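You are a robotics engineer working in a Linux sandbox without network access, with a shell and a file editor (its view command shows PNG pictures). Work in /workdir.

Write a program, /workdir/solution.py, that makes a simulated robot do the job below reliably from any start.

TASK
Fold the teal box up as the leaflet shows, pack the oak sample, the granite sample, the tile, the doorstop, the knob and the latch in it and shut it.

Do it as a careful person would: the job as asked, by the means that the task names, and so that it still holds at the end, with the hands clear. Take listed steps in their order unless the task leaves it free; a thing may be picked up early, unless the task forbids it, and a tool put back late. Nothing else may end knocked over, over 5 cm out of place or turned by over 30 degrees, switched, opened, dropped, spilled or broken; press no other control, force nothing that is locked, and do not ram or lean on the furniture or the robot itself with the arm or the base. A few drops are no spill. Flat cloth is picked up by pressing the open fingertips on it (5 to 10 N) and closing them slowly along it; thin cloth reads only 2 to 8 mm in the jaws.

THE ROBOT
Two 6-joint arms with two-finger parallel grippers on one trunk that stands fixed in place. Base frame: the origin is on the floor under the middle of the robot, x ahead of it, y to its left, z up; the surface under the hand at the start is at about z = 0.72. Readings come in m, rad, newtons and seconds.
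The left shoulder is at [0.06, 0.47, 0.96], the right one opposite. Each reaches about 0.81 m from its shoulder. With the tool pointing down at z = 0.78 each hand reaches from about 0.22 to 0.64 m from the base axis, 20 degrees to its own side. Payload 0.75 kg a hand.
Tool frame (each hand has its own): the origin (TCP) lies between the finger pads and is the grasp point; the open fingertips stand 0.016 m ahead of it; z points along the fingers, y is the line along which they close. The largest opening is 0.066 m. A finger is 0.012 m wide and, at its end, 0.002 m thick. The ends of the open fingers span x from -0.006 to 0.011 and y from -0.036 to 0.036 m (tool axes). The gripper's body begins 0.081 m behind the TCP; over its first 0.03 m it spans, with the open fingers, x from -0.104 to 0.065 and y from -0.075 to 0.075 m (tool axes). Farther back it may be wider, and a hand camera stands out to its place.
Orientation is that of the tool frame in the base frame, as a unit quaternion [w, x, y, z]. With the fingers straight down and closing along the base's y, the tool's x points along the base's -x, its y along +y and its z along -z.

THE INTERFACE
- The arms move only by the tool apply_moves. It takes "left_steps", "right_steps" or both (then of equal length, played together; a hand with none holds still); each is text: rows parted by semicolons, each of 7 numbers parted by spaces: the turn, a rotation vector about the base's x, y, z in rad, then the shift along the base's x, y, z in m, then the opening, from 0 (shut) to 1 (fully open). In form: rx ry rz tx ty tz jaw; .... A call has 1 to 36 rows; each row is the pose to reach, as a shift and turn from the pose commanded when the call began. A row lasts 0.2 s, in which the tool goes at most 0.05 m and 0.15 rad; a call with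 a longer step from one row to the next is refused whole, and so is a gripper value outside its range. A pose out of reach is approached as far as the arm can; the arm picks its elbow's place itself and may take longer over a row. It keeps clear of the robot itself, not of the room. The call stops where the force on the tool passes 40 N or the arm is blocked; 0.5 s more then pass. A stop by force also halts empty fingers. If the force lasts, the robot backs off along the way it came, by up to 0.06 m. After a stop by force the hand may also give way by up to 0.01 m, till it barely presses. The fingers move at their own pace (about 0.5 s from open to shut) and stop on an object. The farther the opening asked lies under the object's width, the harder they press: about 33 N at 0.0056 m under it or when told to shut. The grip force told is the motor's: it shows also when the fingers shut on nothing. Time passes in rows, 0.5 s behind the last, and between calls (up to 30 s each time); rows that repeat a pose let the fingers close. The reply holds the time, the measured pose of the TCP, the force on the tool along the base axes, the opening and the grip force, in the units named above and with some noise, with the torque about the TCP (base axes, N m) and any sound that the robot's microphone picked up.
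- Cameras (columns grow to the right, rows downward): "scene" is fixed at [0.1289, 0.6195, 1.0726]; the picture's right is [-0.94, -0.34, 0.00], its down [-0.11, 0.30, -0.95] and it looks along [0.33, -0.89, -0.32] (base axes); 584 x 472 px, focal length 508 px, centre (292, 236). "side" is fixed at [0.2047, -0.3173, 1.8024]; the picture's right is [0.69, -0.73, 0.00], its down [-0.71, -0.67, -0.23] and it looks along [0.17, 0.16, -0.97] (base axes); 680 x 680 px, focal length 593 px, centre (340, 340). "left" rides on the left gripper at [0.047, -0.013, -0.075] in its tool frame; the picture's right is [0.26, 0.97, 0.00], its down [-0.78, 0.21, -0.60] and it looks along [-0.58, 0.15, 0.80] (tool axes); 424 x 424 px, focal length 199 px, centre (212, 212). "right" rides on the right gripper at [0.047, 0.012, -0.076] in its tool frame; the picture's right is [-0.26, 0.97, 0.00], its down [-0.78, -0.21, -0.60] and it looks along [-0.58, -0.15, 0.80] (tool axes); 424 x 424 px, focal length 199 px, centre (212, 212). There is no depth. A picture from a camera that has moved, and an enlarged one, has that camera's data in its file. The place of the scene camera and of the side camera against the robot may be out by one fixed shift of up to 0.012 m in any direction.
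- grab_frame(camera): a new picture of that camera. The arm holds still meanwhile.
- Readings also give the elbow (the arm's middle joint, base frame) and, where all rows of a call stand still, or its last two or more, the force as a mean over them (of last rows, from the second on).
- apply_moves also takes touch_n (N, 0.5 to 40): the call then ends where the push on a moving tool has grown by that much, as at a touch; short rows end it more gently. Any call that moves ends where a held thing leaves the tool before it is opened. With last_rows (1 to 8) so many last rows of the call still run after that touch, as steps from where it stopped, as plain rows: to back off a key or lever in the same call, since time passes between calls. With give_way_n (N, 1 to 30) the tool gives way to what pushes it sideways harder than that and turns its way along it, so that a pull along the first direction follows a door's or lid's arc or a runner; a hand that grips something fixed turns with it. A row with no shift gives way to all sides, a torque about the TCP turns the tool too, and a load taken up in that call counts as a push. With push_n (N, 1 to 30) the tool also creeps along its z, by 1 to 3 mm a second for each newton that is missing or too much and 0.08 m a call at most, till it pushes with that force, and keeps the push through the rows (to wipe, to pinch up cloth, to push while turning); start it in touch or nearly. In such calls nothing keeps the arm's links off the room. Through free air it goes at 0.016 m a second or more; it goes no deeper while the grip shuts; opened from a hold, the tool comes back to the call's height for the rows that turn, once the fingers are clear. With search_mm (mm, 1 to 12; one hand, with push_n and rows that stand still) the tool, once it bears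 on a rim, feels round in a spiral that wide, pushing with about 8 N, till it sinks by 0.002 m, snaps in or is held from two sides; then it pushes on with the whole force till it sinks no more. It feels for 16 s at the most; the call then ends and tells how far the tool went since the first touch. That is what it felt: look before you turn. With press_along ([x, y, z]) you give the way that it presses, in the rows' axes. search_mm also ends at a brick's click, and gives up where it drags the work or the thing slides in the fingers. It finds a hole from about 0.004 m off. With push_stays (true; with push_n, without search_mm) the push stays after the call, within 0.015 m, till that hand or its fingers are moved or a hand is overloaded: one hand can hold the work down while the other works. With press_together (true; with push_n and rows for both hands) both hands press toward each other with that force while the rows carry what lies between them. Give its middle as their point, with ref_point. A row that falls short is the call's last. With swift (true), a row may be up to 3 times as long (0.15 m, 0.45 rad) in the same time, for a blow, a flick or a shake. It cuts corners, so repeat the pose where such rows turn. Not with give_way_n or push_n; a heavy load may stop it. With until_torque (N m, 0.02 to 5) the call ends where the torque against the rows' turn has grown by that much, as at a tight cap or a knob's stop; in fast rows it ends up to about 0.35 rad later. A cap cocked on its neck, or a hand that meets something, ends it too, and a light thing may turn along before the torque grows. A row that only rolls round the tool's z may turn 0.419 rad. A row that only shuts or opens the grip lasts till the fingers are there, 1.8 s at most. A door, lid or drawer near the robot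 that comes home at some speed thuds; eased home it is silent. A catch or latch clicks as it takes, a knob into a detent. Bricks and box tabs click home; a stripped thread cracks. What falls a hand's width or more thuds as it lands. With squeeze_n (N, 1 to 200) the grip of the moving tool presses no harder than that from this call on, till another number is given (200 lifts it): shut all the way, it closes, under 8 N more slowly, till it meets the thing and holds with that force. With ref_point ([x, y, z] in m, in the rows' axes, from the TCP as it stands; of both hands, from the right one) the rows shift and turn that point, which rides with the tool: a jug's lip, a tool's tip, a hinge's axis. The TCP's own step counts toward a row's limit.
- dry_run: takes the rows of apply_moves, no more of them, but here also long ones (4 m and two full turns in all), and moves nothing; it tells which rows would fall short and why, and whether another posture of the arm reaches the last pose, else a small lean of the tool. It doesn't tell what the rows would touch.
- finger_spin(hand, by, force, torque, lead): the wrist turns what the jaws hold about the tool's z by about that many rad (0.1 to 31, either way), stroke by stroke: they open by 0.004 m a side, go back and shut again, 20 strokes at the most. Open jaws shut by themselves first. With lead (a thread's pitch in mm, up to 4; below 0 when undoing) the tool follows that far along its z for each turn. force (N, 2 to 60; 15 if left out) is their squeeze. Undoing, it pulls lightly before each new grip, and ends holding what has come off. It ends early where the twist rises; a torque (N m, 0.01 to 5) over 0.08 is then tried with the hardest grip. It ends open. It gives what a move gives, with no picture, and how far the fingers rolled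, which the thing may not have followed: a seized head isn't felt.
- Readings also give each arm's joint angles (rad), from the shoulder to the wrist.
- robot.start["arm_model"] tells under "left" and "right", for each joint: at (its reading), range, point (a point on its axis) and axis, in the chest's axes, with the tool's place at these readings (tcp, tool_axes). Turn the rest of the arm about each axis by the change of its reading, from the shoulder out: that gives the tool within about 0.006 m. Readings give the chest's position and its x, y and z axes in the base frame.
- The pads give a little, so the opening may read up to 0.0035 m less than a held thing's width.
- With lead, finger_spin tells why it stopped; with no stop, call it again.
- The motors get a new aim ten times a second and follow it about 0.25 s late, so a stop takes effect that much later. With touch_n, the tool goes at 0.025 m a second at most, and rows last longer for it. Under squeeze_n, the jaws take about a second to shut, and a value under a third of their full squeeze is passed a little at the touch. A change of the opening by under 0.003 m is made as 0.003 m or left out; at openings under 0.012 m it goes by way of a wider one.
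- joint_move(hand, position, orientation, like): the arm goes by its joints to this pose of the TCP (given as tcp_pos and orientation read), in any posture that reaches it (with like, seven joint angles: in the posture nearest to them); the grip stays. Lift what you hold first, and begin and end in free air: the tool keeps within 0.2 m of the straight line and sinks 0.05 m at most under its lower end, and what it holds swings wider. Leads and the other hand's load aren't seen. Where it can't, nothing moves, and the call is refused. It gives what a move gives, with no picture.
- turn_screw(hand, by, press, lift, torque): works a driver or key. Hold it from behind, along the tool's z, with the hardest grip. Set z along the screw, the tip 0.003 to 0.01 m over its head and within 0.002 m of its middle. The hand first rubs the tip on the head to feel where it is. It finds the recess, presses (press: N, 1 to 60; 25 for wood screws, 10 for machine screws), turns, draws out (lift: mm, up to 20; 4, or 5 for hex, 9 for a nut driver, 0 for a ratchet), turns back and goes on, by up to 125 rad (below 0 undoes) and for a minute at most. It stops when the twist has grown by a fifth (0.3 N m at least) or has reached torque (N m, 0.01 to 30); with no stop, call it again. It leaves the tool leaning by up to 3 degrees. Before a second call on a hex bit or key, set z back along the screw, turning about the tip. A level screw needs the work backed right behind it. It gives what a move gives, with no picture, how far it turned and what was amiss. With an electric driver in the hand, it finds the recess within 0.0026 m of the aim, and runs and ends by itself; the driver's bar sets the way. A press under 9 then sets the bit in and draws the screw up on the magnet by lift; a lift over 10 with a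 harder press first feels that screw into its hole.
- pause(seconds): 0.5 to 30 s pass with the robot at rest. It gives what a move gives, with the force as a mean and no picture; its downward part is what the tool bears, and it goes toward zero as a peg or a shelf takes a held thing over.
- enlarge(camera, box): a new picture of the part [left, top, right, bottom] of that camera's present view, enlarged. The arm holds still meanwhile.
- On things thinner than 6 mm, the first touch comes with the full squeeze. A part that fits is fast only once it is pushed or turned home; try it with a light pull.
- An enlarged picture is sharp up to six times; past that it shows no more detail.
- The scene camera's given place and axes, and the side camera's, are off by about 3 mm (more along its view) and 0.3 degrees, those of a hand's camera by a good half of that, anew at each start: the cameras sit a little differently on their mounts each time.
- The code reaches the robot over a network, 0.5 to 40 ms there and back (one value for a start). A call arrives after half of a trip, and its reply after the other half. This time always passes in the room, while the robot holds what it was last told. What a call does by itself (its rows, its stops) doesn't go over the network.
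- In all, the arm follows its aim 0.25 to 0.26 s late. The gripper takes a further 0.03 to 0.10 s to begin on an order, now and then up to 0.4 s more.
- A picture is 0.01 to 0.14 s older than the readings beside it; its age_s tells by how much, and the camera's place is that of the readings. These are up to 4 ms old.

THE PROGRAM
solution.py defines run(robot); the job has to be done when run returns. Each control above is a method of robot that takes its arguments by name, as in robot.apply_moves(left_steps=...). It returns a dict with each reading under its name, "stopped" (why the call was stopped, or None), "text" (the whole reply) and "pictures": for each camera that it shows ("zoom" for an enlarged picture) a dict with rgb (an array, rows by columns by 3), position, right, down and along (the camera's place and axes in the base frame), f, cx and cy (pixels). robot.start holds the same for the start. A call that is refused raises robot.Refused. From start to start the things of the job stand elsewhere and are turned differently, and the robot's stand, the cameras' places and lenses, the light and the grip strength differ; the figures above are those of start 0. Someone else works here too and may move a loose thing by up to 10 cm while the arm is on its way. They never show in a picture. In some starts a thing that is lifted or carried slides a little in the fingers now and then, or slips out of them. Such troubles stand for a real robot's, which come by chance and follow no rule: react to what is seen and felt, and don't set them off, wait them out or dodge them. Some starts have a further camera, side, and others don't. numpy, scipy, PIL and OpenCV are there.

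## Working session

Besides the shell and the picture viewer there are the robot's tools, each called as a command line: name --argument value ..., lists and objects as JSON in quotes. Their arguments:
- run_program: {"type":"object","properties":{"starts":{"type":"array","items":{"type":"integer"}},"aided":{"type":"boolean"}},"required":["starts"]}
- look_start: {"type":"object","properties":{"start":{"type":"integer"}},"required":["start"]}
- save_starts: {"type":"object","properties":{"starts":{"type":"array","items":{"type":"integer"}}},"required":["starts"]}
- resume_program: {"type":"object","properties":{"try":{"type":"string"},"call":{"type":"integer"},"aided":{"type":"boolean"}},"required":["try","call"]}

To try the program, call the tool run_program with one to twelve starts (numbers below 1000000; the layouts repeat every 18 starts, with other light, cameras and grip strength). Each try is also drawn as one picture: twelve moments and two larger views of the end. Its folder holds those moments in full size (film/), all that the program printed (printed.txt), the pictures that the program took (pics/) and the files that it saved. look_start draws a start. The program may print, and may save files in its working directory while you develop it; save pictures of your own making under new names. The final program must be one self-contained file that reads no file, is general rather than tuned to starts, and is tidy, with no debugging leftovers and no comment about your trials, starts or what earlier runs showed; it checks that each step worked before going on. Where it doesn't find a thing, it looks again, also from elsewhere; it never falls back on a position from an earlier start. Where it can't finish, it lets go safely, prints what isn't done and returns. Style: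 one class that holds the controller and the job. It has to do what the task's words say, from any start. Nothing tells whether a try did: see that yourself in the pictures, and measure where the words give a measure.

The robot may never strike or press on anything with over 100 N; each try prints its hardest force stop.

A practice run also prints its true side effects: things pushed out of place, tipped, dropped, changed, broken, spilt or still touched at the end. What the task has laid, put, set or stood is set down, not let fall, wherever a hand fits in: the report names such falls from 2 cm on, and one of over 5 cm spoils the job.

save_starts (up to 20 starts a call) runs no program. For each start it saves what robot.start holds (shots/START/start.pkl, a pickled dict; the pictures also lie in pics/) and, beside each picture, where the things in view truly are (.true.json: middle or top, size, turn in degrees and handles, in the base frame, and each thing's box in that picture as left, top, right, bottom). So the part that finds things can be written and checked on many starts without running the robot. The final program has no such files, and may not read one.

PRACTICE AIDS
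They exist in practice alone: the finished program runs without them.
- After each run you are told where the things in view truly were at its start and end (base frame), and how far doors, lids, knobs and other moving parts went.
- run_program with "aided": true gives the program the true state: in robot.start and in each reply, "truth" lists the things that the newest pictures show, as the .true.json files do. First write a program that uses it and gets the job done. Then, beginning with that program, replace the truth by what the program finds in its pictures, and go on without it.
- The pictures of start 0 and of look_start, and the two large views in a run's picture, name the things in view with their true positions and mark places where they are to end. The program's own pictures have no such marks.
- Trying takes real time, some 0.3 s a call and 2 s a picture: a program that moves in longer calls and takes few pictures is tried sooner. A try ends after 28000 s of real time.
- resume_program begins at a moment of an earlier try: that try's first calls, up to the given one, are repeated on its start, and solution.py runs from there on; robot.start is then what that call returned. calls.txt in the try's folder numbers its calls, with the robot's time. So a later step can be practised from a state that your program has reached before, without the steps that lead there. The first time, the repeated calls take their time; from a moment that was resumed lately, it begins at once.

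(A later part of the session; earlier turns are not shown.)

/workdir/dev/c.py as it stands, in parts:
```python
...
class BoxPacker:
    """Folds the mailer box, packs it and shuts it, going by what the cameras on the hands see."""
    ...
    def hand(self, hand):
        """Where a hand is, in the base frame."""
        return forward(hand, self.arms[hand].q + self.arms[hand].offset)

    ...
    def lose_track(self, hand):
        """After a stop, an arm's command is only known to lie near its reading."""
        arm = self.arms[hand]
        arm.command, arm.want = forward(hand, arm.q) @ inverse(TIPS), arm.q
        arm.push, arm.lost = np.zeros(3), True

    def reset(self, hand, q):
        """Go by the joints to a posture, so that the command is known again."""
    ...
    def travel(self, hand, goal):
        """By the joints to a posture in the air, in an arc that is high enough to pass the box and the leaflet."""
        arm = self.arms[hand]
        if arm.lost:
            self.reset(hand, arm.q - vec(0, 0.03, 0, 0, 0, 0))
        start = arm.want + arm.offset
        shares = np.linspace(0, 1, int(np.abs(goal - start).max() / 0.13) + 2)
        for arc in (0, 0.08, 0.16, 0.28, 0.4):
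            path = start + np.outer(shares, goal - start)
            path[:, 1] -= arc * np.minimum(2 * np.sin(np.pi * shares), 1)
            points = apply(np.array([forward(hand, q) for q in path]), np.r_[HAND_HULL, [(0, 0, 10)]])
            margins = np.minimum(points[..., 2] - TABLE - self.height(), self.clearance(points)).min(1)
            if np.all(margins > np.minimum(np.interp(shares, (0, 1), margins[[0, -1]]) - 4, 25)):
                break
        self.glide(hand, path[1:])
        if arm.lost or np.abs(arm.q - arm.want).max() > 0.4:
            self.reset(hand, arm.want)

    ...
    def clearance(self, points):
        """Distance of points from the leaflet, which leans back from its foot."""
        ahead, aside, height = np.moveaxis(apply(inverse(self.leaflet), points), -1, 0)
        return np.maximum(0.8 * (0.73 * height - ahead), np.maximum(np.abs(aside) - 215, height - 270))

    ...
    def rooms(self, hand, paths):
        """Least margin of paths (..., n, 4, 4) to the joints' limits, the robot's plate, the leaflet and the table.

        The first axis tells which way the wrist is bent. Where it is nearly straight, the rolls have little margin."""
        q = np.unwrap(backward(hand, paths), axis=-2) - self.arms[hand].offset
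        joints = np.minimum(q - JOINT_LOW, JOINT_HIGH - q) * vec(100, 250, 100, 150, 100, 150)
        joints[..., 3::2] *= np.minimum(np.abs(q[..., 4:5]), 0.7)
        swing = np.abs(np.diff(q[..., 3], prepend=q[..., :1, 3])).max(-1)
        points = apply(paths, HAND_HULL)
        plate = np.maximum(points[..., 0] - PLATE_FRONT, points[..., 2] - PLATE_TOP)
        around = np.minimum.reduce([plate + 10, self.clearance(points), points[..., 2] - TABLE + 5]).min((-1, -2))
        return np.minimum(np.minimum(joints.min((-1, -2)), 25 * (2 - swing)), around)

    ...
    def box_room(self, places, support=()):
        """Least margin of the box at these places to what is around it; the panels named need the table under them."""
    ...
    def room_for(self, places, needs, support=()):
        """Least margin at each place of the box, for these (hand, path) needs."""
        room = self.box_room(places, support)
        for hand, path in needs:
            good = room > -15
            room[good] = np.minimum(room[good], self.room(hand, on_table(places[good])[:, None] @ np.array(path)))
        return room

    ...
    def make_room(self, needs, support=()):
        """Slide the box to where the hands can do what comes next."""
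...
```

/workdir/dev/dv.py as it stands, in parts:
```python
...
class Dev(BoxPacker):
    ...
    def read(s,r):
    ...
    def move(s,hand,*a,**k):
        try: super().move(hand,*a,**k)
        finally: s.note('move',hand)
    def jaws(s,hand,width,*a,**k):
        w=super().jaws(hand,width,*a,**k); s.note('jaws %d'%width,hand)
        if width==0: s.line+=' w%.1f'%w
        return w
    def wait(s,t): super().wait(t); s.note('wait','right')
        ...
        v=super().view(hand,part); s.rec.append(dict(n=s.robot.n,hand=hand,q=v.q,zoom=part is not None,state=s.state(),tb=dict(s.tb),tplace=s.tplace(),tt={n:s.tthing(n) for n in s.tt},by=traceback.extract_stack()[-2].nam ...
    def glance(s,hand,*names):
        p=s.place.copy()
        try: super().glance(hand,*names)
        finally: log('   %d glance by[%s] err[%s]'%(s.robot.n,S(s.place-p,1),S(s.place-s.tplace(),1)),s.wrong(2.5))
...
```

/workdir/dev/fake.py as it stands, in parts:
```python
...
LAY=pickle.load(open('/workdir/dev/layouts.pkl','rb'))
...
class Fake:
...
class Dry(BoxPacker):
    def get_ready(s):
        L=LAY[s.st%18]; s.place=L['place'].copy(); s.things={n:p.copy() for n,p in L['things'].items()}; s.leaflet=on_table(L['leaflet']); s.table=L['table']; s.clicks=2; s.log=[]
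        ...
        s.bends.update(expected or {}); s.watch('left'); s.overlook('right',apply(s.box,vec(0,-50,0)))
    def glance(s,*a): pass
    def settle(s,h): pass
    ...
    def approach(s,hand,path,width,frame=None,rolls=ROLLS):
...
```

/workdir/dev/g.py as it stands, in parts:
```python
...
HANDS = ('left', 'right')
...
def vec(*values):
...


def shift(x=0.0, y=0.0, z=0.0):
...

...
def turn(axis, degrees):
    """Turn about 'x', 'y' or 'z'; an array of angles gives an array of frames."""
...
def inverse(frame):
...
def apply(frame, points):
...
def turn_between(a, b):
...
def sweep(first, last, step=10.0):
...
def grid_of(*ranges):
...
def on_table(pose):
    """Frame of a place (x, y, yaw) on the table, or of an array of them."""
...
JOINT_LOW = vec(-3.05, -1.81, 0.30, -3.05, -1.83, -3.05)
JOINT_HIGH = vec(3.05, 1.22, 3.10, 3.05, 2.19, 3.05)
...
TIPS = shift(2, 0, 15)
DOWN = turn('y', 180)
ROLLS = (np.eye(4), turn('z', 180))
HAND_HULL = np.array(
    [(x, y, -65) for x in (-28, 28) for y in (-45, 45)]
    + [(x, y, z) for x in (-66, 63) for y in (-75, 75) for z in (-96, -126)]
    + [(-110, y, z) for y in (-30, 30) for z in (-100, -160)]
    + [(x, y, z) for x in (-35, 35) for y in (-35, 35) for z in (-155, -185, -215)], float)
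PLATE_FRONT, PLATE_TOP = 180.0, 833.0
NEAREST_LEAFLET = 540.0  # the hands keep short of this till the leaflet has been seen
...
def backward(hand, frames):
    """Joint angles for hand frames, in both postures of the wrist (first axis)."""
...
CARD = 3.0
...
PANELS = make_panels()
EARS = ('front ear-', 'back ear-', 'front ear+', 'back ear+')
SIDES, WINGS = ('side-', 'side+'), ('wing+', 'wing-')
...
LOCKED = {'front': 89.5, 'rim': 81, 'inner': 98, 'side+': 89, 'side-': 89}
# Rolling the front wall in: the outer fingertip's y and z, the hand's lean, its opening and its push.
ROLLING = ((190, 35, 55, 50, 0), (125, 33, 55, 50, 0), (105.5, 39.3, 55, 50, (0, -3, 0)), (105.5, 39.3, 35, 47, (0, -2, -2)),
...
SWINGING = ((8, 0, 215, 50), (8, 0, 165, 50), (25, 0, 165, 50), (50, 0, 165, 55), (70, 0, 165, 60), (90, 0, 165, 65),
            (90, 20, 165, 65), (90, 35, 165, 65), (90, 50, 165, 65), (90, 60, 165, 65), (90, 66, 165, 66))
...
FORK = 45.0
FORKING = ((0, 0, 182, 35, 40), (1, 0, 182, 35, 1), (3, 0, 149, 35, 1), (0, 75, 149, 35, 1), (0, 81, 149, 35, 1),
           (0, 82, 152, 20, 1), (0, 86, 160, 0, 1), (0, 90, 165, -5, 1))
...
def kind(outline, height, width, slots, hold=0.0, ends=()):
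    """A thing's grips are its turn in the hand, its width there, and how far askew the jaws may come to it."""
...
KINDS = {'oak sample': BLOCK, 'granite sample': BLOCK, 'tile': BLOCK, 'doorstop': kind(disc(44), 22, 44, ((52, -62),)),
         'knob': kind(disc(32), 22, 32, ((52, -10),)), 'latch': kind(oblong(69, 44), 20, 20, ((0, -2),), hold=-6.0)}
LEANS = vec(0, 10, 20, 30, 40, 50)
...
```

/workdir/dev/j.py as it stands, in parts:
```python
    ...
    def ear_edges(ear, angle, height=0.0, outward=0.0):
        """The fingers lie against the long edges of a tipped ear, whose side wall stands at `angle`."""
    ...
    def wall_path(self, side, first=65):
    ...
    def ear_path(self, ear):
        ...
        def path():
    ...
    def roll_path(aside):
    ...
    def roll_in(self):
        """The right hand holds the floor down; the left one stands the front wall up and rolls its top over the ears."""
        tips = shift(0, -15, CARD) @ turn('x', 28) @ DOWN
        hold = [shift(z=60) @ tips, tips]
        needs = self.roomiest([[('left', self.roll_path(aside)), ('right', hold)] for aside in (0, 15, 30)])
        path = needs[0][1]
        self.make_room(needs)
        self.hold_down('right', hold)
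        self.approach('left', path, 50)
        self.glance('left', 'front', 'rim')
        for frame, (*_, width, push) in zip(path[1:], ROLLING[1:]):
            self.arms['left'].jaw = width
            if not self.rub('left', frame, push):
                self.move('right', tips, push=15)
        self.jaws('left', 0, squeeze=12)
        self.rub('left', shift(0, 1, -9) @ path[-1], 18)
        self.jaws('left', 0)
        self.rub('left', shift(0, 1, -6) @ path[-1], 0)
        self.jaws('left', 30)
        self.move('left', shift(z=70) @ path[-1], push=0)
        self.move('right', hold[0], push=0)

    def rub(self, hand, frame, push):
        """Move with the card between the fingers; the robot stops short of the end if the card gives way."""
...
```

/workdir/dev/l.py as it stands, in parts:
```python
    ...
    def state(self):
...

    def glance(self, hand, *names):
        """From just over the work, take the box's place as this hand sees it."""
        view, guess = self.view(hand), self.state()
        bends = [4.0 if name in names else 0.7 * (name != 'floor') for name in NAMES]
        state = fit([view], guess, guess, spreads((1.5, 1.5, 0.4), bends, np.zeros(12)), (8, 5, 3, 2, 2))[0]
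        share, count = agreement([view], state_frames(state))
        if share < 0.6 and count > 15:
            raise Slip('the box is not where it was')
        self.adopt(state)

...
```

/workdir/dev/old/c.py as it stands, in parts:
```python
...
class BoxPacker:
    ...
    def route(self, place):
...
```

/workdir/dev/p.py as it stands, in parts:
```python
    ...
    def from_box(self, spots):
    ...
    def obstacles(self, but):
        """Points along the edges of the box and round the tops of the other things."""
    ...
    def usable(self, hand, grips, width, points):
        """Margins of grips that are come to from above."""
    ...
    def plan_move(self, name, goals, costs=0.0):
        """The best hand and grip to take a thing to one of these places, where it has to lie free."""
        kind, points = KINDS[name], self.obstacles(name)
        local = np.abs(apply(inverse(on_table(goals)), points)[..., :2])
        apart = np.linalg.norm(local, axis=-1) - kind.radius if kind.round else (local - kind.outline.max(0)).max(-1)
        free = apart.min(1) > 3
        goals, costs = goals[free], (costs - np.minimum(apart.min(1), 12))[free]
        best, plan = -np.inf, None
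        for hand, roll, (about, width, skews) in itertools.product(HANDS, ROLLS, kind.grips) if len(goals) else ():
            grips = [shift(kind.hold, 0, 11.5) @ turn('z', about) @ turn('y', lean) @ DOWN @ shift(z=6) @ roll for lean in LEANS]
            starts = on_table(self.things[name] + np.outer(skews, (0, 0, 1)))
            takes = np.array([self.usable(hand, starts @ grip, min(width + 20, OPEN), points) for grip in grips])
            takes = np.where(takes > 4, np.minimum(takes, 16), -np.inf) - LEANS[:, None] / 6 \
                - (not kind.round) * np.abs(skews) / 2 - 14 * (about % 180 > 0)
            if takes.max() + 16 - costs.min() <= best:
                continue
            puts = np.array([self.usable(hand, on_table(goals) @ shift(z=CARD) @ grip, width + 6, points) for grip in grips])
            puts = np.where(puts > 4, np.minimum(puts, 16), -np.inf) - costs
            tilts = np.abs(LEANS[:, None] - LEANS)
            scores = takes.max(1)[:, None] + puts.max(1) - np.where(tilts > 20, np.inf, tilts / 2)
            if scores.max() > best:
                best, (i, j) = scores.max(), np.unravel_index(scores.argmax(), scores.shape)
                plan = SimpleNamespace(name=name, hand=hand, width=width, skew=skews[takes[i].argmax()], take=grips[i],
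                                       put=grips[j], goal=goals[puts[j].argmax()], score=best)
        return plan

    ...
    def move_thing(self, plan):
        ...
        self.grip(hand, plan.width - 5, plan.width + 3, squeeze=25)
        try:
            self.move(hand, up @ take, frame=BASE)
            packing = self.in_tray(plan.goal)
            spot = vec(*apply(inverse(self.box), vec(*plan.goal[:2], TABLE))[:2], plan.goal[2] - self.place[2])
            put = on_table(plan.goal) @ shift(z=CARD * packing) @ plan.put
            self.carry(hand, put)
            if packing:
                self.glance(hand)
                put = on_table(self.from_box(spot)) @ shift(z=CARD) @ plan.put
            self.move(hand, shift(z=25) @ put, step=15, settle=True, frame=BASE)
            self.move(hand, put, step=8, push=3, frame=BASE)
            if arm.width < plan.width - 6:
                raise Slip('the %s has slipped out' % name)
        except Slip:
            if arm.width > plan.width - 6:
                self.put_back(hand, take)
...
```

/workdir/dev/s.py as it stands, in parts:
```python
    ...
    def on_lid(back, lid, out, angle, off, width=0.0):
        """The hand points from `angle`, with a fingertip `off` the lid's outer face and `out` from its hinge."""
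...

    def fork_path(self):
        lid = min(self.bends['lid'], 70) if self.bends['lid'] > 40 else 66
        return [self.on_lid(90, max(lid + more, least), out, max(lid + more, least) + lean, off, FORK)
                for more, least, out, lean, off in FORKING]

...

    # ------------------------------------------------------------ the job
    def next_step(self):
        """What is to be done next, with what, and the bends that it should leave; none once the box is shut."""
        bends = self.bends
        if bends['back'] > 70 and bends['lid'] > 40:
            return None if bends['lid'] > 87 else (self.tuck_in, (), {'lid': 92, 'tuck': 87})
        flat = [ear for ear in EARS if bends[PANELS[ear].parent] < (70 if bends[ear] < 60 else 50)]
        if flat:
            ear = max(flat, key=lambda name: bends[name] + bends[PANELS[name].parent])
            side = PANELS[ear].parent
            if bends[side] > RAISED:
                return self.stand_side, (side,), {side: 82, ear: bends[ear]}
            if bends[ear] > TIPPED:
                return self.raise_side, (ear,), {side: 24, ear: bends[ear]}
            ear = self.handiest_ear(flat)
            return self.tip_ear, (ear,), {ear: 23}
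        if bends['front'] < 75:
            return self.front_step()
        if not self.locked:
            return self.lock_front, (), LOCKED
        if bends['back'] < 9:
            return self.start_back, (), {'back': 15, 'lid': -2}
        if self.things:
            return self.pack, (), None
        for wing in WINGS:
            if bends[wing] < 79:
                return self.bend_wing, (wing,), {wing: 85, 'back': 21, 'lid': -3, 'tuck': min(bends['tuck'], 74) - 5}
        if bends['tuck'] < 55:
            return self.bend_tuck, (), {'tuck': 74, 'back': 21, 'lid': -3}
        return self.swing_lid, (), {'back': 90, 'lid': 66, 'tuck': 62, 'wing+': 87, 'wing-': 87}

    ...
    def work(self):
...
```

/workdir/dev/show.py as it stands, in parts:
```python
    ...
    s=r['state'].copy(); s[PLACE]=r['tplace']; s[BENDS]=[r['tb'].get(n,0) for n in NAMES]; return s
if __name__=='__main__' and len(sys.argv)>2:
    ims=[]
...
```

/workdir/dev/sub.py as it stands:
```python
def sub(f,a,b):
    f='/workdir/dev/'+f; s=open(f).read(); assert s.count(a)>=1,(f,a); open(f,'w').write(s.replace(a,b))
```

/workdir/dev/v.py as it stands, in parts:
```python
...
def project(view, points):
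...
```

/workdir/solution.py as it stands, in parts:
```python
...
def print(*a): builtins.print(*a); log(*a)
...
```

```bash
cd /workdir/dev && python3 - <<'E'
from sub import sub
s=open('s.py').read()
a=s.index("    def fork_path"); b=s.index("    # ------------------------------------------------------------ the job")
new='''    def fork_path(self, lid):
        return [self.on_lid(90, max(lid + more, least), out, max(lid + more, least) + lean, off, FORK)
                for more, least, out, lean, off in FORKING]

    def tuck_in(self, path):
        """One finger draws the tuck flap in behind the front wall, while the other presses the lid shut."""
        self.move('right', path[:1], step=10, twist=4)
        self.move('right', path[1:], step=10, twist=4)
        self.move('right', path[-1], push=6)
        self.wait(10)
        self.move('right', shift(z=80) @ path[-1], push=0)

    def swing_lid(self):
        """Push the back wall up and the lid over, so that its wings slide down inside the side walls, and shut it."""
        swing, fork = [self.on_lid(*key, 2) for key in SWINGING], self.fork_path(66)[1:]
        self.make_room([('right', swing + fork)])
        self.approach('right', swing + fork, 0)
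        self.glance('right', 'back', 'lid')
        self.move('right', swing[1:], step=15, twist=5)
        self.arms['right'].jaw = FORK
        self.move('right', self.on_lid(90, 66, 182, 66, 1, FORK), step=10)
        self.tuck_in(fork)

    def press_lid(self):
        """Shut a lid that stands ajar."""
        self.approach('right', self.fork_path(min(self.bends['lid'], 70)), FORK)
        self.glance('right', 'lid', 'tuck')
        self.tuck_in(self.fork_path(min(self.bends['lid'], 70))[1:])

'''
open('s.py','w').write(s[:a]+new+s[b:])
sub('s.py',"(self.tuck_in, (), {'lid': 92, 'tuck': 87})","(self.press_lid, (), SHUT)")
sub('s.py',"{'back': 90, 'lid': 66, 'tuck': 62, 'wing+': 87, 'wing-': 87}","SHUT")
sub('g.py',"# Rolling the front","SHUT = {'back': 90, 'lid': 92, 'tuck': 87, 'wing+': 88, 'wing-': 88}\n# Rolling the front")
sub('l.py','''    def glance(self, hand, *names):
        """From just over the work, take the box's place as this hand sees it."""
        view, guess = self.view(hand), self.state()
''','''    def glance(self, hand, *names, held=0.0):
        """From just over the work, take the box's place as this hand sees it, round a thing of radius `held`."""
        view, guess, tips = self.view(hand), self.state(), self.hand(hand)[:3, 3]
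        size = 1.3 * held * view.f / np.linalg.norm(tips - view.camera[:3, 3])
        cv2.circle(view.shows, project(view, tips).astype(int), int(size), 0, -1)
''')
sub('p.py',"self.glance(hand)","self.glance(hand, held=KINDS[name].radius)")
sub('dv.py',"def glance(s,hand,*names):","def glance(s,hand,*names,**k):")
sub('dv.py',"super().glance(hand,*names)","super().glance(hand,*names,**k)")
sub('fake.py',"def glance(s,*a)","def glance(s,*a,**k)")
sub('j.py',"""        self.jaws('left', 0, squeeze=12)
        self.rub('left', shift(0, 1, -9) @ path[-1], 18)
        self.jaws('left', 0)
        self.rub('left', shift(0, 1, -6) @ path[-1], 0)
        self.jaws('left', 30)
""","""        self.rub('left', shift(0, 1, -9) @ path[-1], 18)
        self.jaws('left', 0)
        self.jaws('left', 30)
""")
E
./mk dev "" 053 654
```

```text
(no output)
```

resume_program --try "runs/053_start6" --call 654 --aided true

```text
start 6: the program ran to its end; ended at 1260 s after 9 calls; force stops 0; side effects: sb stop was dropped, not set down; picture: runs/054_start6/film.png
truly, at the start (base frame, m): teal box middle [0.447, -0.156, 0.721], turned -170.0 degrees; oak sample middle [0.268, 0.173, 0.729], turned -67.0 degrees; teal box inside top [0.447, -0.158, 0.723], turned -170.0 degrees; granite sample middle [0.565, 0.218, 0.729], turned -100.0 degrees; tile middle [0.437, 0.289, 0.729], turned 39.0 degrees; doorstop middle [0.36, 0.123, 0.731], turned -65.0 degrees; knob middle [0.588, 0.107, 0.731], turned -72.0 degrees; latch middle [0.464, 0.148, 0.73], turned 172.0 degrees; teal box right front ear middle [0.306, -0.051, 0.721], turned to -0.0 degrees (shut 90.0, open 0.0); teal box right side middle [0.327, -0.177, 0.721], turned to 0.0 degrees (shut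 90.0, open 0.0); teal box front wall middle [0.425, -0.032, 0.721], turned to -0.0 degrees (shut 90.0, open 0.0); teal box wall top middle [0.421, -0.004, 0.721], turned to -0.0 degrees (shut 90.0, open 0.0); teal box inner wall middle [0.416, 0.023, 0.721], turned to 0.0 degrees (shut 90.0, open 0.0); teal box right back ear middle [0.349, -0.301, 0.721], turned to 0.0 degrees (shut 90.0, open 0.0); teal box back wall middle [0.468, -0.281, 0.721], turned to -0.0 degrees (shut 90.0, open 0.0); teal box left front ear middle [0.544, -0.01, 0.721], turned to -0.0 degrees (shut 90.0, open 0.0)
truly, at the end (base frame, m): 
truly, parts that move: teal box right front ear turns from 90 (shut) to 0 (open) degrees: -0 at the start, -0 to 102.8 on the way, 89.6 at the end; teal box right side turns from 90 (shut) to 0 (open) degrees: 0 at the start, 0 to 91.2 on the way, 88.8 at the end; teal box front wall turns from 90 (shut) to 0 (open) degrees: -0 at the start, -0 to 90.5 on the way, 89.5 at the end; teal box wall top turns from 90 (shut) to 0 (open) degrees: -0 at the start, -0 to 97.5 on the way, 82.1 at the end; teal box inner wall turns from 90 (shut) to 0 (open) degrees: 0 at the start, 0 to 99.7 on the way, 97 at the end; teal box right back ear turns from 90 (shut) to 0 (open) degrees: 0 at the start, 0 to 90.5 on the way, 90.5 at the end; teal box back wall turns from 90 (shut) to 0 (open) degrees: -0 at the start, -0.1 to 24.6 on the way, 24.5 at the end; teal box left front ear turns from 90 (shut) to 0 (open) degrees: -0 at the start, -0 to 106 on the way, 89.6 at the end
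swing lid did not work: it found no way there; nothing moved
654 swing_lid  | 
Not done (the hands do not get to where they can see the box): the box is not shut; not packed: nothing.
END calls 659 t 1260 cpu 2 {'oak ': '48 44 12', 'gran': '-51 46 12', 'tile': '-50 -55 12', 'door': '51 -63 14', 'knob': '49 -14 14', 'latc': '-2 -5 13'}
```

```bash
cd /workdir/dev && ./fl 054 654 zzz | tail -n +10 | head -40
```

```text
Not done (the hands do not get to where they can see the box): the box is not shut; not packed: nothing.
END calls 659 t 1260 cpu 2 {'oak ': '48 44 12', 'gran': '-51 46 12', 'tile': '-50 -55 12', 'door': '51 -63 14', 'knob': '49 -14 14', 'latc': '-2 -5 13'}
```

```bash
cd /workdir/dev && cat ../runs/054*/full.txt | cut -c1-700 | head; tail -10 ../runs/054*/calls.txt
```

```text
== 654 swing_lid 
   REACH ['right hand out of reach, approached as far as the arm can: row 2 (row 2: the arm is stretched; short by 0.003 m and 0.035 rad)'] {'left': '-1.22 1.13 0.19 1.50 1.88 -0.13 want 0.41 -0.12 2.11 -0.93 1.65 -1.00', 'right': '0.76 0.78 0.27 0.46 1.74 0.67 want 1.15 0.38 1.44 0.00 1.29 -0.52'}
swing lid did not work: it found no way there; nothing moved
   REACH ['left hand out of reach, approached as far as the arm can: row 1 (row 1: the arm is stretched; short by 0.011 m and 0.0 rad)'] {'left': '-1.22 1.13 0.19 1.50 1.88 -0.13 want 0.38 -0.13 2.12 -0.94 1.63 -1.02', 'right': '0.76 0.78 0.27 0.46 1.74 0.67 want 1.15 0.38 1.44 0.00 1.29 -0.52'}
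   STOP stopped (left hand): the arm was blocked (hand on the other arm); the commanded pose is now the measured one
   657 survey at[350 -35 6] by[0 0 0] err[-1.5 1.1 0.3] agree[] fe- 94/90
   657 survey at[350 -35 6] by[0 0 0] err[-1.5 1.1 0.3] agree[] fe- 94/90
   657 survey at[350 -35 6] by[0 0 0] err[-1.5 1.1 0.3] agree[] fe- 94/90
654 swing_lid  | 
Not done (the hands do not get to where they can see the box): the box is not shut; not packed: nothing.
650 1247.8 s apply_moves
651 1248.5 s apply_moves
652 1250.9 s apply_moves
653 1250.9 s grab_frame
654 1250.9 s enlarge
655 1252.9 s apply_moves
656 1253.7 s apply_moves
657 1256.2 s joint_move
658 1257.1 s joint_move
659 1260.4 s apply_moves
```

```bash
cd /workdir/dev && cat > x_probe.py <<'E'

import re
def run(robot):
    b=BoxPacker(robot)
    for hand,y in (('right',-110),('right',-330)):
      for roll in (0,90,180):
        out=[]
        for z,lean in ((725,0),(745,0),(770,0),(800,0),(840,0),(900,0),(725,20),(750,20),(790,20),(725,35),(750,35),(790,35),(725,50),(750,50),(790,50)):
            T0=b.arms[hand].command
            xs=np.arange(400,150,-8)
            fr=[shift(x,y,z)@turn('y',-lean)@DOWN@turn('z',roll)@inverse(TIPS) for x in xs]
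            text='; '.join(' '.join('%.5f'%v for v in (*turn_between(T0,f),*(f-T0)[:3,3]/1000,1)) for f in fr)
            try: t=robot.dry_run(**{hand+'_steps':text})['text']
            except robot.Refused as e: t=str(e)
            if z==745 and roll==0 and y==-110: print(t[:900])
            m=re.search(r'row (\d+): ([^;]*); short by ([\d.]+)',t)
            if m:
                i=int(m[1])-1; x=xs[i]+float(m[3])*1000
                p=apply(shift(x,y,z)@turn('y',-lean)@DOWN@turn('z',roll),HAND_HULL)
                out.append('%d/%d:%d%s(%d)'%(z,lean,x,'' if 'body' in m[2] else '?',np.maximum(p[:,0]-PLATE_FRONT,p[:,2]-PLATE_TOP).min()))
            else: out.append('%d/%d:-'%(z,lean))
        print(y,roll,' '.join(out))
E
cat g.py v.py w.py i.py c.py l.py j.py p.py s.py x_probe.py > ../solution.py
```

```text
(no output)
```

run_program --starts '[6]' --aided true

```text
start 6: the program ran to its end; ended at 2 s after 90 calls; force stops 0; side effects: none; picture: runs/055_start6/film.png
truly, at the start (base frame, m): teal box middle [0.447, -0.156, 0.721], turned -170.0 degrees; oak sample middle [0.268, 0.173, 0.729], turned -67.0 degrees; teal box inside top [0.447, -0.158, 0.723], turned -170.0 degrees; granite sample middle [0.565, 0.218, 0.729], turned -100.0 degrees; tile middle [0.437, 0.289, 0.729], turned 39.0 degrees; doorstop middle [0.36, 0.123, 0.731], turned -65.0 degrees; knob middle [0.588, 0.107, 0.731], turned -72.0 degrees; latch middle [0.464, 0.148, 0.73], turned 172.0 degrees; teal box right front ear middle [0.306, -0.051, 0.721], turned to -0.0 degrees (shut 90.0, open 0.0); teal box right side middle [0.327, -0.177, 0.721], turned to 0.0 degrees (shut 90.0, open 0.0); teal box front wall middle [0.425, -0.032, 0.721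], turned to -0.0 degrees (shut 90.0, open 0.0); teal box wall top middle [0.421, -0.004, 0.721], turned to -0.0 degrees (shut 90.0, open 0.0); teal box inner wall middle [0.416, 0.023, 0.721], turned to 0.0 degrees (shut 90.0, open 0.0); teal box right back ear middle [0.349, -0.301, 0.721], turned to 0.0 degrees (shut 90.0, open 0.0); teal box back wall middle [0.468, -0.281, 0.721], turned to -0.0 degrees (shut 90.0, open 0.0); teal box left front ear middle [0.544, -0.01, 0.721], turned to -0.0 degrees (shut 90.0, open 0.0)
truly, at the end (base frame, m): teal box middle [0.447, -0.156, 0.721], turned -170.0 degrees; oak sample middle [0.268, 0.173, 0.729], turned -67.0 degrees; teal box inside top [0.447, -0.158, 0.723], turned -170.0 degrees; granite sample middle [0.565, 0.218, 0.729], turned -100.0 degrees; tile middle [0.437, 0.289, 0.729], turned 39.0 degrees; doorstop middle [0.36, 0.123, 0.731], turned -65.0 degrees; knob middle [0.588, 0.107, 0.731], turned -72.0 degrees; latch middle [0.464, 0.148, 0.73], turned 172.0 degrees; teal box right front ear middle [0.306, -0.051, 0.721], turned to -0.0 degrees (shut 90.0, open 0.0); teal box right side middle [0.327, -0.177, 0.721], turned to 0.0 degrees (shut 90.0, open 0.0); teal box front wall middle [0.425, -0.032, 0.721], turned to -0.0 degrees (shut 90.0, open 0.0); teal box wall top middle [0.421, -0.004, 0.721], turned to -0.0 degrees (shut 90.0, open 0.0); teal box inner wall middle [0.416, 0.023, 0.721], turned to 0.0 degrees (shut 90.0, open 0.0); teal box right back ear middle [0.349, -0.301, 0.721], turned to 0.0 degrees (shut 90.0, open 0.0); teal box back wall middle [0.468, -0.281, 0.721], turned to -0.0 degrees (shut 90.0, open 0.0); teal box left front ear middle [0.544, -0.01, 0.721], turned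 to -0.0 degrees (shut 90.0, open 0.0)
truly, parts that move: teal box right front ear turns from 90 (shut) to 0 (open) degrees: -0 at the start, -0 to -0 on the way, -0 at the end; teal box right side turns from 90 (shut) to 0 (open) degrees: 0 at the start, 0 to 0 on the way, 0 at the end; teal box front wall turns from 90 (shut) to 0 (open) degrees: -0 at the start, -0 to -0 on the way, -0 at the end; teal box wall top turns from 90 (shut) to 0 (open) degrees: -0 at the start, -0 to -0 on the way, -0 at the end; teal box inner wall turns from 90 (shut) to 0 (open) degrees: 0 at the start, 0 to 0 on the way, 0 at the end; teal box right back ear turns from 90 (shut) to 0 (open) degrees: 0 at the start, 0 to 0 on the way, 0 at the end; teal box back wall turns from 90 (shut) to 0 (open) degrees: -0 at the start, -0 to -0 on the way, -0 at the end; teal box left front ear turns from 90 (shut) to 0 (open) degrees: -0 at the start, -0 to -0 on the way, -0 at the end
right hand would fall short: row 26, 27, 28, 29, 30, 31, 32 (row 26: the arm would meet the robot's body; short by 0.005 m and 0.0 rad; no clear posture reaches the last pose from here)
-110 0 725/0:243(0) 745/0:205(-3) 770/0:201(2) 800/0:190(32) 840/0:- 900/0:- 725/20:271(-11) 750/20:271(-1) 790/20:209(8) 725/35:287(-16) 750/35:286(-15) 790/35:235(-5) 725/50:349(3) 750/50:332(9) 790/50:294(-10)
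-110 90 725/0:255(0) 745/0:240(8) 770/0:237(12) 800/0:225(32) 840/0:- 900/0:- 725/20:346?(52) 750/20:329?(35) 790/20:305?(21) 725/35:440?(108) 750/35:431?(99) 790/35:418?(103) 725/50:481?(113) 750/50:469?(101) 790/50:451?(83)
-110 180 725/0:217(-12) 745/0:207(-1) 770/0:203(2) 800/0:193(32) 840/0:- 900/0:- 725/20:332(4) 750/20:322(4) 790/20:214(8) 725/35:349(-12) 750/35:349(-12) 790/35:337(9) 725/50:350(-23) 750/50:351(-22) 790/50:354(-19)
-330 0 725/0:242(-1) 745/0:205(-3) 770/0:201(2) 800/0:191(32) 840/0:- 900/0:- 725/20:272(-10) 750/20:272(0) 790/20:209(8) 725/35:321?(17) 750/35:286(-15) 790/35:235(-5) 725/50:416?(48) 750/50:401?(33) 790/50:293(-10)
-330 90 725/0:255(0) 745/0:240(8) 770/0:237(12) 800/0:225(32) 840/0:- 900/0:- 725/20:394?(100) 750/20:360?(66) 790/20:279?(21) 725/35:478?(146) 750/35:463?(131) 790/35:439?(113) 725/50:525?(157) 750/50:510?(142) 790/50:488?(120)
-330 180 725/0:217(-12) 745/0:207(-1) 770/0:203(2) 800/0:193(32) 840/0:- 900/0:- 725/20:332(4) 750/20:321(3) 790/20:214(8) 725/35:349(-12) 750/35:349(-12) 790/35:337(9) 725/50:344(-29) 750/50:351(-22) 790/50:354(-19)
```

```bash
cd /workdir/dev && python3 - <<'E'
from sub import sub
sub('g.py',"PLATE_FRONT, PLATE_TOP = 180.0, 833.0","PLATE_FRONT, PLATE_TOP, TRUNK_FRONT, TRUNK_TOP = 180.0, 833.0, 172.0, 905.0")
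sub('c.py',"""        plate = np.maximum(points[..., 0] - PLATE_FRONT, points[..., 2] - PLATE_TOP)
""","""        plate = np.minimum(np.maximum(points[..., 0] - PLATE_FRONT, points[..., 2] - PLATE_TOP),
                           np.maximum(points[..., 0] - TRUNK_FRONT, points[..., 2] - TRUNK_TOP))
""")
sub('c.py',"""        if arm.lost:
            self.reset(hand, arm.q - vec(0, 0.03, 0, 0, 0, 0))
        start""","""        if arm.lost:
            self.lose_track(hand)
            with contextlib.suppress(self.robot.Refused):
                self.reset(hand, arm.q - vec(0, 0.03, 0, 0, 0, 0))
        start""")
sub('p.py',"""            grips = [shift(kind.hold, 0, 11.5) @ turn('z', about) @ turn('y', lean) @ DOWN @ shift(z=6) @ roll for lean in LEANS]
""","""            grips = [shift(kind.hold, 0, 11.5) @ turn('z', about) @ shift(-lean / 9) @ turn('y', lean) @ DOWN @ shift(z=6) @ roll
                     for lean in LEANS]
""")
E
python3 -c "
exec(open('/workdir/dev/g.py').read())
print((shift(-40/9)@turn('y',40)@DOWN@shift(z=6)).round(2))"; time ./dry; grep -o "^[0-9]* \|[a-z]*[a-z ]:[lr][A-Z ]* l[0-9/]* k[-0-9]*" /tmp/dry.txt | tr '\n' ' ' | sed 's/ k0//g; s/ \([0-9][0-9]*\)  /\n\1 /g'
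```

```text
[[-0.77  0.   -0.64 -8.3 ]
 [ 0.    1.    0.    0.  ]
 [ 0.64  0.   -0.77 -4.6 ]
 [ 0.    0.    0.    1.  ]]
0 slides 4 FAIL pack () no hand can take the latch room 40 [350. -20.   8.]
1 slides 7 rollI[43,-16,-24]!5 calls 382 rows 2812 21s
2 slides 9 stanSs-!1 turnEf-[38,-32,8]!-3 rollI[31,-22,-16]!-5{l2:roll_in, calls 384 rows 2840 21s
3 slides 9 calls 382 rows 2680 15s
4 slides 2 stanSs+!3, FAIL stand_side (side-,) there is no room for the right hand room -13 [ 420. -420.    0.]
5 slides 9 calls 381 rows 2695 13s
6 slides 7 calls 363 rows 2677 11s
7 slides 8 calls 373 rows 2643 13s
8 slides 9 calls 391 rows 2727 13s
9 slides 7 calls 362 rows 2650 12s
10 slides 6 FAIL pack () no hand can take the latch room 99 [340. -40.   8.]
11 slides 7 calls 370 rows 2692 11s
12 slides 6 calls 359 rows 2585 10s
13 slides 7 calls 370 rows 2642 11s
14 slides 10 pack[34,-4,0]!3 calls 392 rows 2775 16s
15 slides 9 turnEf-[39,-34,16]!0 calls 385 rows 2776 15s
16 slides 8 calls 373 rows 2767 12s
17 slides 8 rollI[38,-18,-8]!5 calls 373 rows 2712 18s
0  oak:l l0/0 doo:r l20/20 gra:l l0/0 kno:r l20/20 til:l l20/20
1 oak:r l0/0 kno:r l10/10 doo:r l20/20 lat:r l20/20 til:r l30/20 gra:l l20/10
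2 lat:r l0/0 doo:r l20/20 kno:r l40/40 oak:r l20/20 til:r l20/10 gra:l l0/0
3 gra:l l0/0 lat:l l30/30 kno:l l10/10 doo:l l20/20 oak:l l0/0 til:l l10/10 k14
4 5  oak:l l0/0 lat:l l30/30 kno:l l10/10 doo:l l20/20 til:l l0/0 gra:l l20/20 k-26
6 gra:l l0/0 doo:r l30/30 lat:l l20/30 til:l l0/0 kno:l l20/20 oak:l l10/10
7 oak:l l10/10 doo:r l20/20 kno:r l40/40 lat:l l30/30 gra:l l0/0 til:r l30/20 k14
8 gra:l l0/0 lat:l l30/30 kno:l l10/10 doo:l l20/20 til:l l0/0 oak:l l10/10
9 oak:r l0/0 doo:r l20/20 kno:r l30/30 til:l l10/10 gra:r l30/30 lat:l l40/30 k-14
10 oak:l l10/10 doo:r l20/20 gra:l l0/0 kno:l l10/10 til:l l10/10
11 lat:r l10/10 doo:r l20/20 oak:l l10/10 kno:l l10/10 til:l l0/0 gra:r l30/20 k-26
12 gra:l l10/10 doo:r l20/20 oak:r l30/20 kno:l l10/10 lat:l l0/0 til:l l30/10 k26
13 oak:l l10/10 doo:r l20/20 gra:l l20/20 lat:l l30/30 til:l l10/10 kno:l l30/30
14 oak:l l0/0 doo:r l20/20 lat:l l30/30 kno:l l10/10 gra:l l10/10 k-14 til:l l40/20 k-26
15 lat:r l0/0 doo:r l20/20 til:r l0/0 kno:r l40/40 gra:l l20/20 oak:l l30/10 k26
16 kno:r l10/10 oak:l l10/10 doo:r l30/30 lat:l l0/0 til:l l20/10 gra:l l30/30
17 oak:r l0/0 doo:r l20/20 gra:l l0/0 til:l l0/0 lat:l l0/0 kno:l l30/30 
real	2m2.958s
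user	3m36.932s
sys	0m15.825s
```

```bash
cd /workdir/dev && cat > t1.py <<'E'
import sys
st=int(sys.argv[1]); sys.argv=sys.argv[:1]
exec(open('/workdir/dev/fake.py').read())
f=Fake(st); d=Dry(f); d.st=st; d.least=99
try: d.work()
except SystemExit: pass
print(d.things,d.packed,d.leaflet[:2,3])
name='latch'; kind=KINDS[name]; points=d.obstacles(name)
for hand in HANDS:
  for roll in ROLLS:
    for about,width,skews in kind.grips:
        grips=[shift(kind.hold,0,11.5)@turn('z',about)@shift(-lean/9)@turn('y',lean)@DOWN@shift(z=6)@roll for lean in LEANS]
        starts=on_table(d.things[name]+np.outer(skews,(0,0,1)))
        t=np.array([d.usable(hand,starts@g,40,points) for g in grips]).max(1)
        goals=d.from_box([(0,-2,90),(0,-2,-90)])
        p=np.array([d.usable(hand,on_table(goals)@shift(z=3)@g,26,points) for g in grips])
        if t.max()>-30: print(hand,about,t,p.T.tolist().__repr__()[:0],p[:,0],p[:,1])
E
python3 t1.py 0 2>&1 | tail -12 | cut -c1-420;  python3 t1.py 10 2>&1 | tail -8 | cut -c1-420
```

```text
0 ['tip_Ef+', 'raisSf+[39,-30,-16]', 'stanSs+', 'tip_Ef-', 'raisSf-[46,-34,-8]', 'stanSs-', 'turnEf-[41,-30,16]', 'turnEf+', 'starF', 'raisF', 'curlR', 'rollI[31,-8,0]', 'starB', 'oak:l l0/0 k0', 'doo:r l20/20 k0', 'gra:l l0/0 k0', 'kno:r l20/20 k0', 'til:l l20/20 k0'] FAIL pack () no hand can take the latch room 40 [350. -20.   8.]
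{'latch': array([ 618.,  115., -141.])} {'oak sample': array([-50.,  50.,  90.]), 'doorstop': array([ 52., -62., 120.]), 'granite sample': array([50., 50., 90.]), 'knob': array([ 52., -10., 270.]), 'tile': array([-50., -54., -90.])} [ 647. -227.]
left 0 [-46. -47. -51. -23.  -3.  -7.]  [ 27.  29.  31.  10. -16.  -4.] [ 27. -14. -51. -56. -63. -71.]
left 0 [-46. -47. -50. -28.  -4.  -1.]  [ 27.  29.  31.  23.  -7. -28.] [ 27.  -4. -50. -55. -62. -70.]
10 ['tip_Eb+', 'raisSb+[40,-26,-24]', 'stanSs+', 'tip_Ef-', 'raisSf-[46,-34,-8]', 'stanSs-', 'turnEf-[39,-24,0]', 'turnEf+', 'starF', 'raisF[36,-28,16]', 'curlR', 'rollI[31,-16,0]', 'starB', 'oak:l l10/10 k0', 'doo:r l20/20 k0', 'gra:l l0/0 k0', 'pack[34,-4,8]', 'kno:l l10/10 k0', 'til:l l10/10 k0'] FAIL pack () no hand can take the latch room 99 [340. -40.   8.]
{'latch': array([638.,  92.,  44.])} {'oak sample': array([-50.,  50., -90.]), 'doorstop': array([ 52., -62., 120.]), 'granite sample': array([50., 50., 90.]), 'knob': array([ 52., -10.,  90.]), 'tile': array([-50., -54., -90.])} [ 622. -207.]
```

```bash
cd /workdir/dev && cat > t1.py <<'E'
import sys
st=int(sys.argv[1]); sys.argv=sys.argv[:1]
exec(open('/workdir/dev/fake.py').read())
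class D2(Dry):
    def plan_slide(s,needs,support,handles):
        p=super().plan_slide(needs,support,handles)
        at=p.route[-1] if p else s.place
        r=s.room_for(at[None],needs,support)[0]
        if r<8:
            places=grid_of(range(270,561,10),range(-500,61,20),range(-88,89,8))
            sc=np.concatenate([s.room_for(part,needs,support) for part in np.array_split(places,8)])
            i=np.argsort(-sc)[:3]
            print(traceback.extract_stack()[-3].name,traceback.extract_stack()[-2].name,'from',s.place,'to',at,'room %.0f box %.0f'%(r,s.box_room(at[None],support)[0]),'best',places[i].tolist(),sc[i],'handles',len(handles))
        return p
f=Fake(st); d=D2(f); d.st=st; d.least=99
try: d.work()
except SystemExit: pass
print(LAY[st]['place'],LAY[st]['leaflet'],[(n[:3],*p[:2].round().astype(int).tolist()) for n,p in LAY[st]['things'].items()])
E
(python3 t1.py 4 > /tmp/o4 2>&1 & python3 t1.py 2 > /tmp/o2 2>&1; wait); cat /tmp/o4 /tmp/o2 | cut -c1-260 | sed 's/\.0//g'; python3 - <<'E'
import pickle,numpy as np
L=pickle.load(open('/workdir/dev/layouts.pkl','rb'))
for k in range(18):
    t=L[k]['table']; ys,xs=np.nonzero(t>0); print(k,np.round(L[k]['leaflet']).astype(int),'table x',xs.min()*5,xs.max()*5,'y',ys.min()*5-1000,ys.max()*5-1000,end=' | ' if k%2==0 else '\n')
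E
```

```text
perform raise_side from [ 380. -340.   -8.] to [ 420. -420.    0.] room -11 box 6 best [[310, -280, -72], [310, -260, -72], [310, -240, -72]] [5. 5. 5.] handles 1
stand_side make_room from [ 420. -420.    0.] to [ 420. -420.    0.] room -11 box 6 best [[310, -260, -72], [310, -240, -72], [310, -280, -72]] [5. 5. 5.] handles 3
4 ['tip_Eb+', 'raisSb+', 'stanSs+!3', 'tip_Ef-[38,-34,-8]', 'raisSf-[42,-42,0]'] FAIL stand_side ('side-',) there is no room for the right hand room -13 [ 420. -420.    0.]
[ 335. -306.  -20.] [ 535. -350.   -3.] [('oak', 491, -29), ('gra', 238, 51), ('til', 431, 186), ('doo', 583, -36), ('kno', 415, 103), ('lat', 355, -17)]
perform raise_side from [ 380. -500.   16.] to [ 440. -500.    8.] room 3 box 7 best [[440, -420, 0], [440, -500, 8], [440, -460, 8]] [4. 3. 3.] handles 1
stand_side make_room from [ 440. -500.    8.] to [ 440. -500.    8.] room 3 box 7 best [[340, -460, -88], [340, -440, -88], [340, -420, -88]] [5. 5. 5.] handles 3
turn_ears make_room from [ 440. -500.    8.] to [ 380. -320.    8.] room -4 box 6 best [[380, -320, 8], [390, -300, 8], [380, -300, 8]] [-4. -7. -8.] handles 6
turn_ears make_room from [ 380. -320.    8.] to [ 380. -320.    8.] room -4 box 6 best [[380, -320, 8], [390, -300, 8], [380, -300, 8]] [-4. -7. -8.] handles 6
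roll_in roomiest from [ 330. -340.    0.] to [ 330. -340.    0.] room -62 box 47 best [[360, -120, 0], [330, -120, -8], [350, -120, -8]] [5. 4. 4.] handles 6
roll_in roomiest from [ 330. -340.    0.] to [ 330. -340.    0.] room -45 box 47 best [[360, -120, 0], [330, -120, -8], [330, -140, -32]] [5. 4. 4.] handles 6
roll_in roomiest from [ 330. -340.    0.] to [ 310. -220.  -16.] room -5 box 3 best [[330, -100, -48], [360, -120, 0], [330, -140, -32]] [6. 5. 4.] handles 6
roll_in make_room from [ 330. -340.    0.] to [ 310. -220.  -16.] room -5 box 3 best [[330, -100, -48], [360, -120, 0], [330, -140, -32]] [6. 5. 4.] handles 6
roll_in make_room from [ 310. -220.  -16.] to [ 310. -220.  -16.] room -5 box 3 best [[330, -100, -48], [360, -120, 0], [330, -140, -32]] [6. 5. 4.] handles 6
The box is folded, packed and shut.
[ 329. -356.  -38.] [ 555. -375.    1.] [('oak', 418, 23), ('gra', 293, 130), ('til', 504, -48), ('doo', 263, 44), ('kno', 416, 110), ('lat', 314, -68)]
0 [ 647 -227  -10] table x 190 900 y -925 270 | 1 [ 652 -286    1] table x 205 905 y -910 215
2 [ 555 -375    1] table x 110 850 y -925 275 | 3 [655   0   0] table x 205 905 y -615 520
4 [ 535 -350   -3] table x 145 845 y -880 270 | 5 [ 635 -165  -14] table x 195 895 y -690 425
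6 [676 -73  -5] table x 210 905 y -740 415 | 7 [ 642 -356   -5] table x 200 905 y -860 315
8 [ 614 -283  -10] table x 190 895 y -820 375 | 9 [ 660 -400    2] table x 205 905 y -925 270
10 [ 622 -207  -11] table x 195 890 y -795 365 | 11 [ 622 -323   -4] table x 155 850 y -880 320
12 [ 624 -252   -7] table x 195 885 y -875 315 | 13 [595 -92   1] table x 200 900 y -650 415
14 [ 666 -123   -7] table x 205 895 y -745 410 | 15 [ 610 -400    7] table x 160 845 y -925 265
16 [ 632 -300   -7] table x 155 895 y -885 305 | 17 [ 676 -340    1] table x 275 995 y -865 320
```

```bash
cd /workdir/dev && cat > t2.py <<'E'
import sys
sys.argv=sys.argv[:1]
exec(open('/workdir/dev/fake.py').read())
def parts(s,hand,path):
    best=None
    for roll in ROLLS:
        paths=path@roll; R=s.rooms(hand,paths)
        for w in (0,1):
            q=np.unwrap(backward(hand,paths),axis=-2)[w]
            j=np.minimum(q-JOINT_LOW,JOINT_HIGH-q)*vec(100,250,100,150,100,150); j[...,3::2]*=np.minimum(np.abs(q[...,4:5]),.7)
            p=apply(paths,HAND_HULL)
            t='j%s sw%.0f plate%.0f trunk%.0f leaf%.0f tab%.0f'%(j.min(0),25*(2-np.abs(np.diff(q[:,3])).max()),np.maximum(p[...,0]-180,p[...,2]-833).min()+10,np.maximum(p[...,0]-172,p[...,2]-905).min()+10,s.clearance(p).min(),p[...,2].min()-715)
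            if best is None or R[w]>best[0]: best=R[w],t
    return '%.0f %s'%best
def setup(st,**b):
    f=Fake(st); d=Dry(f); d.st=st; d.least=99; d.get_ready(); d.bends.update({k.replace('P','+').replace('M','-').replace('_',' '):v for k,v in b.items()}); return d
def bests(d,needs,support=(),n=2,ylo=-720):
    places=grid_of(range(270,561,10),range(ylo,61,20),range(-56,57,8))
    sc=np.concatenate([d.room_for(part,needs,support) for part in np.array_split(places,8)])
    i=np.argsort(-sc)[:n]; return [(places[k].astype(int).tolist(),int(sc[k])) for k in i]
if __name__=='__main__':
  d=setup(4,sideP=82)
  for pl in ((390,-260,0),(390,-340,0),(390,-420,0),(380,-300,8),(350,-300,-30)):
    print(pl,'box %.0f'%d.box_room(vec(*pl)[None])[0],parts(d,'right',on_table(pl)@np.array(d.wall_path('side-'))),'|',parts(d,'right',on_table(pl)@np.array([d.ear_edges('front ear-',a) for a in sweep(0,56)]))[:3])
  for st in (4,2):
    d=setup(st,sideP=82)
    for tilt in (0,-25,25):
        print(st,tilt,bests(d,[('right',np.array(d.wall_path('side-'))@turn('y',tilt))]))
    print('left',bests(d,[('left',d.wall_path('side-'))]))
    d=setup(st,sideP=82,sideM=82)
    for ears in (EARS[:2],EARS[2:]):
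        tips = shift(-55 if ears[0][-1] == '+' else 55, 183, CARD) @ turn('x', -35) @ DOWN @ turn('z', 90); hold=[shift(z=40)@tips,tips]
        b=bests(d,[('left',hold)]+[('right',d.ear_path(e)) for e in ears],('front','inner')); print(ears,b)
        pl=b[0][0]; print('  ',parts(d,'left',on_table(pl)@np.array(hold)),[parts(d,'right',on_table(pl)@np.array(d.ear_path(e))) for e in ears])
    d=setup(st,sideP=82,sideM=82,front=40,rim=55,front_earP=90,front_earM=90,back_earP=90,back_earM=90)
    tips = shift(0, -15, CARD) @ turn('x', 28) @ DOWN; hold=[shift(z=60)@tips,tips]
    for aside in (0,15,30):
        b=bests(d,[('left',d.roll_path(aside)),('right',hold)]); pl=b[0][0]; print('roll',aside,b,parts(d,'left',on_table(pl)@np.array(d.roll_path(aside))),'box %.0f'%d.box_room(vec(*pl)[None])[0])
E
python3 t2.py 2>&1 | sed 's/\. / /g; s/  */ /g' | cut -c1-300
```

```text
(390, -260, 0) box -7 -33 j[189 82 55 94 66 128.] sw34 plate3 trunk-33 leaf88 tab26 | 22 
(390, -340, 0) box 0 -33 j[209 97 30 52 71 79.] sw27 plate3 trunk-33 leaf84 tab26 | 22 
(390, -420, 0) box 21 -33 j[253 105 11 13 75 31.] sw1 plate3 trunk-33 leaf80 tab26 | 22 
(380, -300, 8) box -19 -45 j[204 94 30 -32 33 74.] sw25 plate-12 trunk-45 leaf87 tab26 | -3 
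(350, -300, -30) box 13 -60 j[176 119 78 196 96 196.] sw42 plate-24 trunk-60 leaf102 tab26 | 22 
4 0 [([390, -640, 56], 24), ([400, -640, 56], 23)]
4 -25 [([410, -660, 48], 2), ([440, -680, 24], 2)]
4 25 [([440, -640, 56], 3), ([440, -640, 32], 3)]
left [([290, 0, -48], -15), ([270, -400, 32], -15)]
('front ear-', 'back ear-') [([370, -280, 0], 11), ([380, -280, 0], 2)]
 11 j[217 11 52 260 141 95.] sw49 plate180 trunk188 leaf94 tab27 ['12 j[196 186 86 205 144 55.] sw49 plate16 trunk12 leaf200 tab97', '12 j[245 257 38 80 174 29.] sw47 plate16 trunk12 leaf190 tab97']
('front ear+', 'back ear+') [([340, -320, 0], 39), ([340, -300, 0], 38)]
 40 j[191 51 85 178 166 156.] sw49 plate40 trunk48 leaf181 tab45 ['50 j[242 112 103 310 97 95.] sw50 plate157 trunk165 leaf77 tab97', '50 j[283 169 110 316 116 158.] sw50 plate157 trunk165 leaf66 tab97']
roll 0 [([300, -160, -8], 3), ([310, -160, -8], 2)] 12 j[193 12 32 132 84 217.] sw27 plate71 trunk79 leaf151 tab52 box 4
roll 15 [([320, -180, -16], 7), ([320, -180, -8], 7)] 12 j[189 12 34 134 102 204.] sw27 plate65 trunk73 leaf137 tab35 box 8
roll 30 [([330, -200, -16], 7), ([350, -200, -24], 7)] 17 j[182 17 46 60 122 77.] sw19 plate48 trunk53 leaf138 tab19 box 8
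2 0 [([420, -680, 48], 26), ([430, -680, 48], 26)]
2 -25 [([440, -500, 8], 3), ([440, -480, 8], 3)]
2 25 [([490, -720, 56], 3), ([490, -720, 48], 3)]
left [([270, -60, 32], -15), ([350, -540, 48], -15)]
('front ear-', 'back ear-') [([380, -320, 8], -3), ([390, -300, 8], -6)]
 0 j[209 0 43 269 146 64.] sw49 plate147 trunk155 leaf108 tab27 ['-4 j[203 215 71 7 120 59.] sw49 plate15 trunk-4 leaf224 tab97', '31 j[270 255 47 100 173 60.] sw49 plate33 trunk31 leaf189 tab97']
('front ear+', 'back ear+') [([330, -340, 0], 27), ([340, -340, 0], 25)]
 30 j[188 39 74 197 162 176.] sw49 plate30 trunk38 leaf187 tab45 ['50 j[245 125 115 310 102 98.] sw50 plate147 trunk155 leaf94 tab97', '50 j[287 175 105 317 118 153.] sw50 plate147 trunk155 leaf96 tab97']
roll 0 [([360, -120, 0], 4), ([330, -120, -8], 3)] 26 j[203 35 50 119 93 213.] sw26 plate127 trunk135 leaf133 tab52 box 5
roll 15 [([360, -120, 0], 4), ([330, -140, -32], 4)] 14 j[194 62 75 68 117 91.] sw14 plate88 trunk96 leaf169 tab35 box 5
roll 30 [([360, -120, 0], 4), ([330, -100, -48], 4)] 11 j[185 71 90 36 93 50.] sw11 plate56 trunk56 leaf203 tab19 box 5
```

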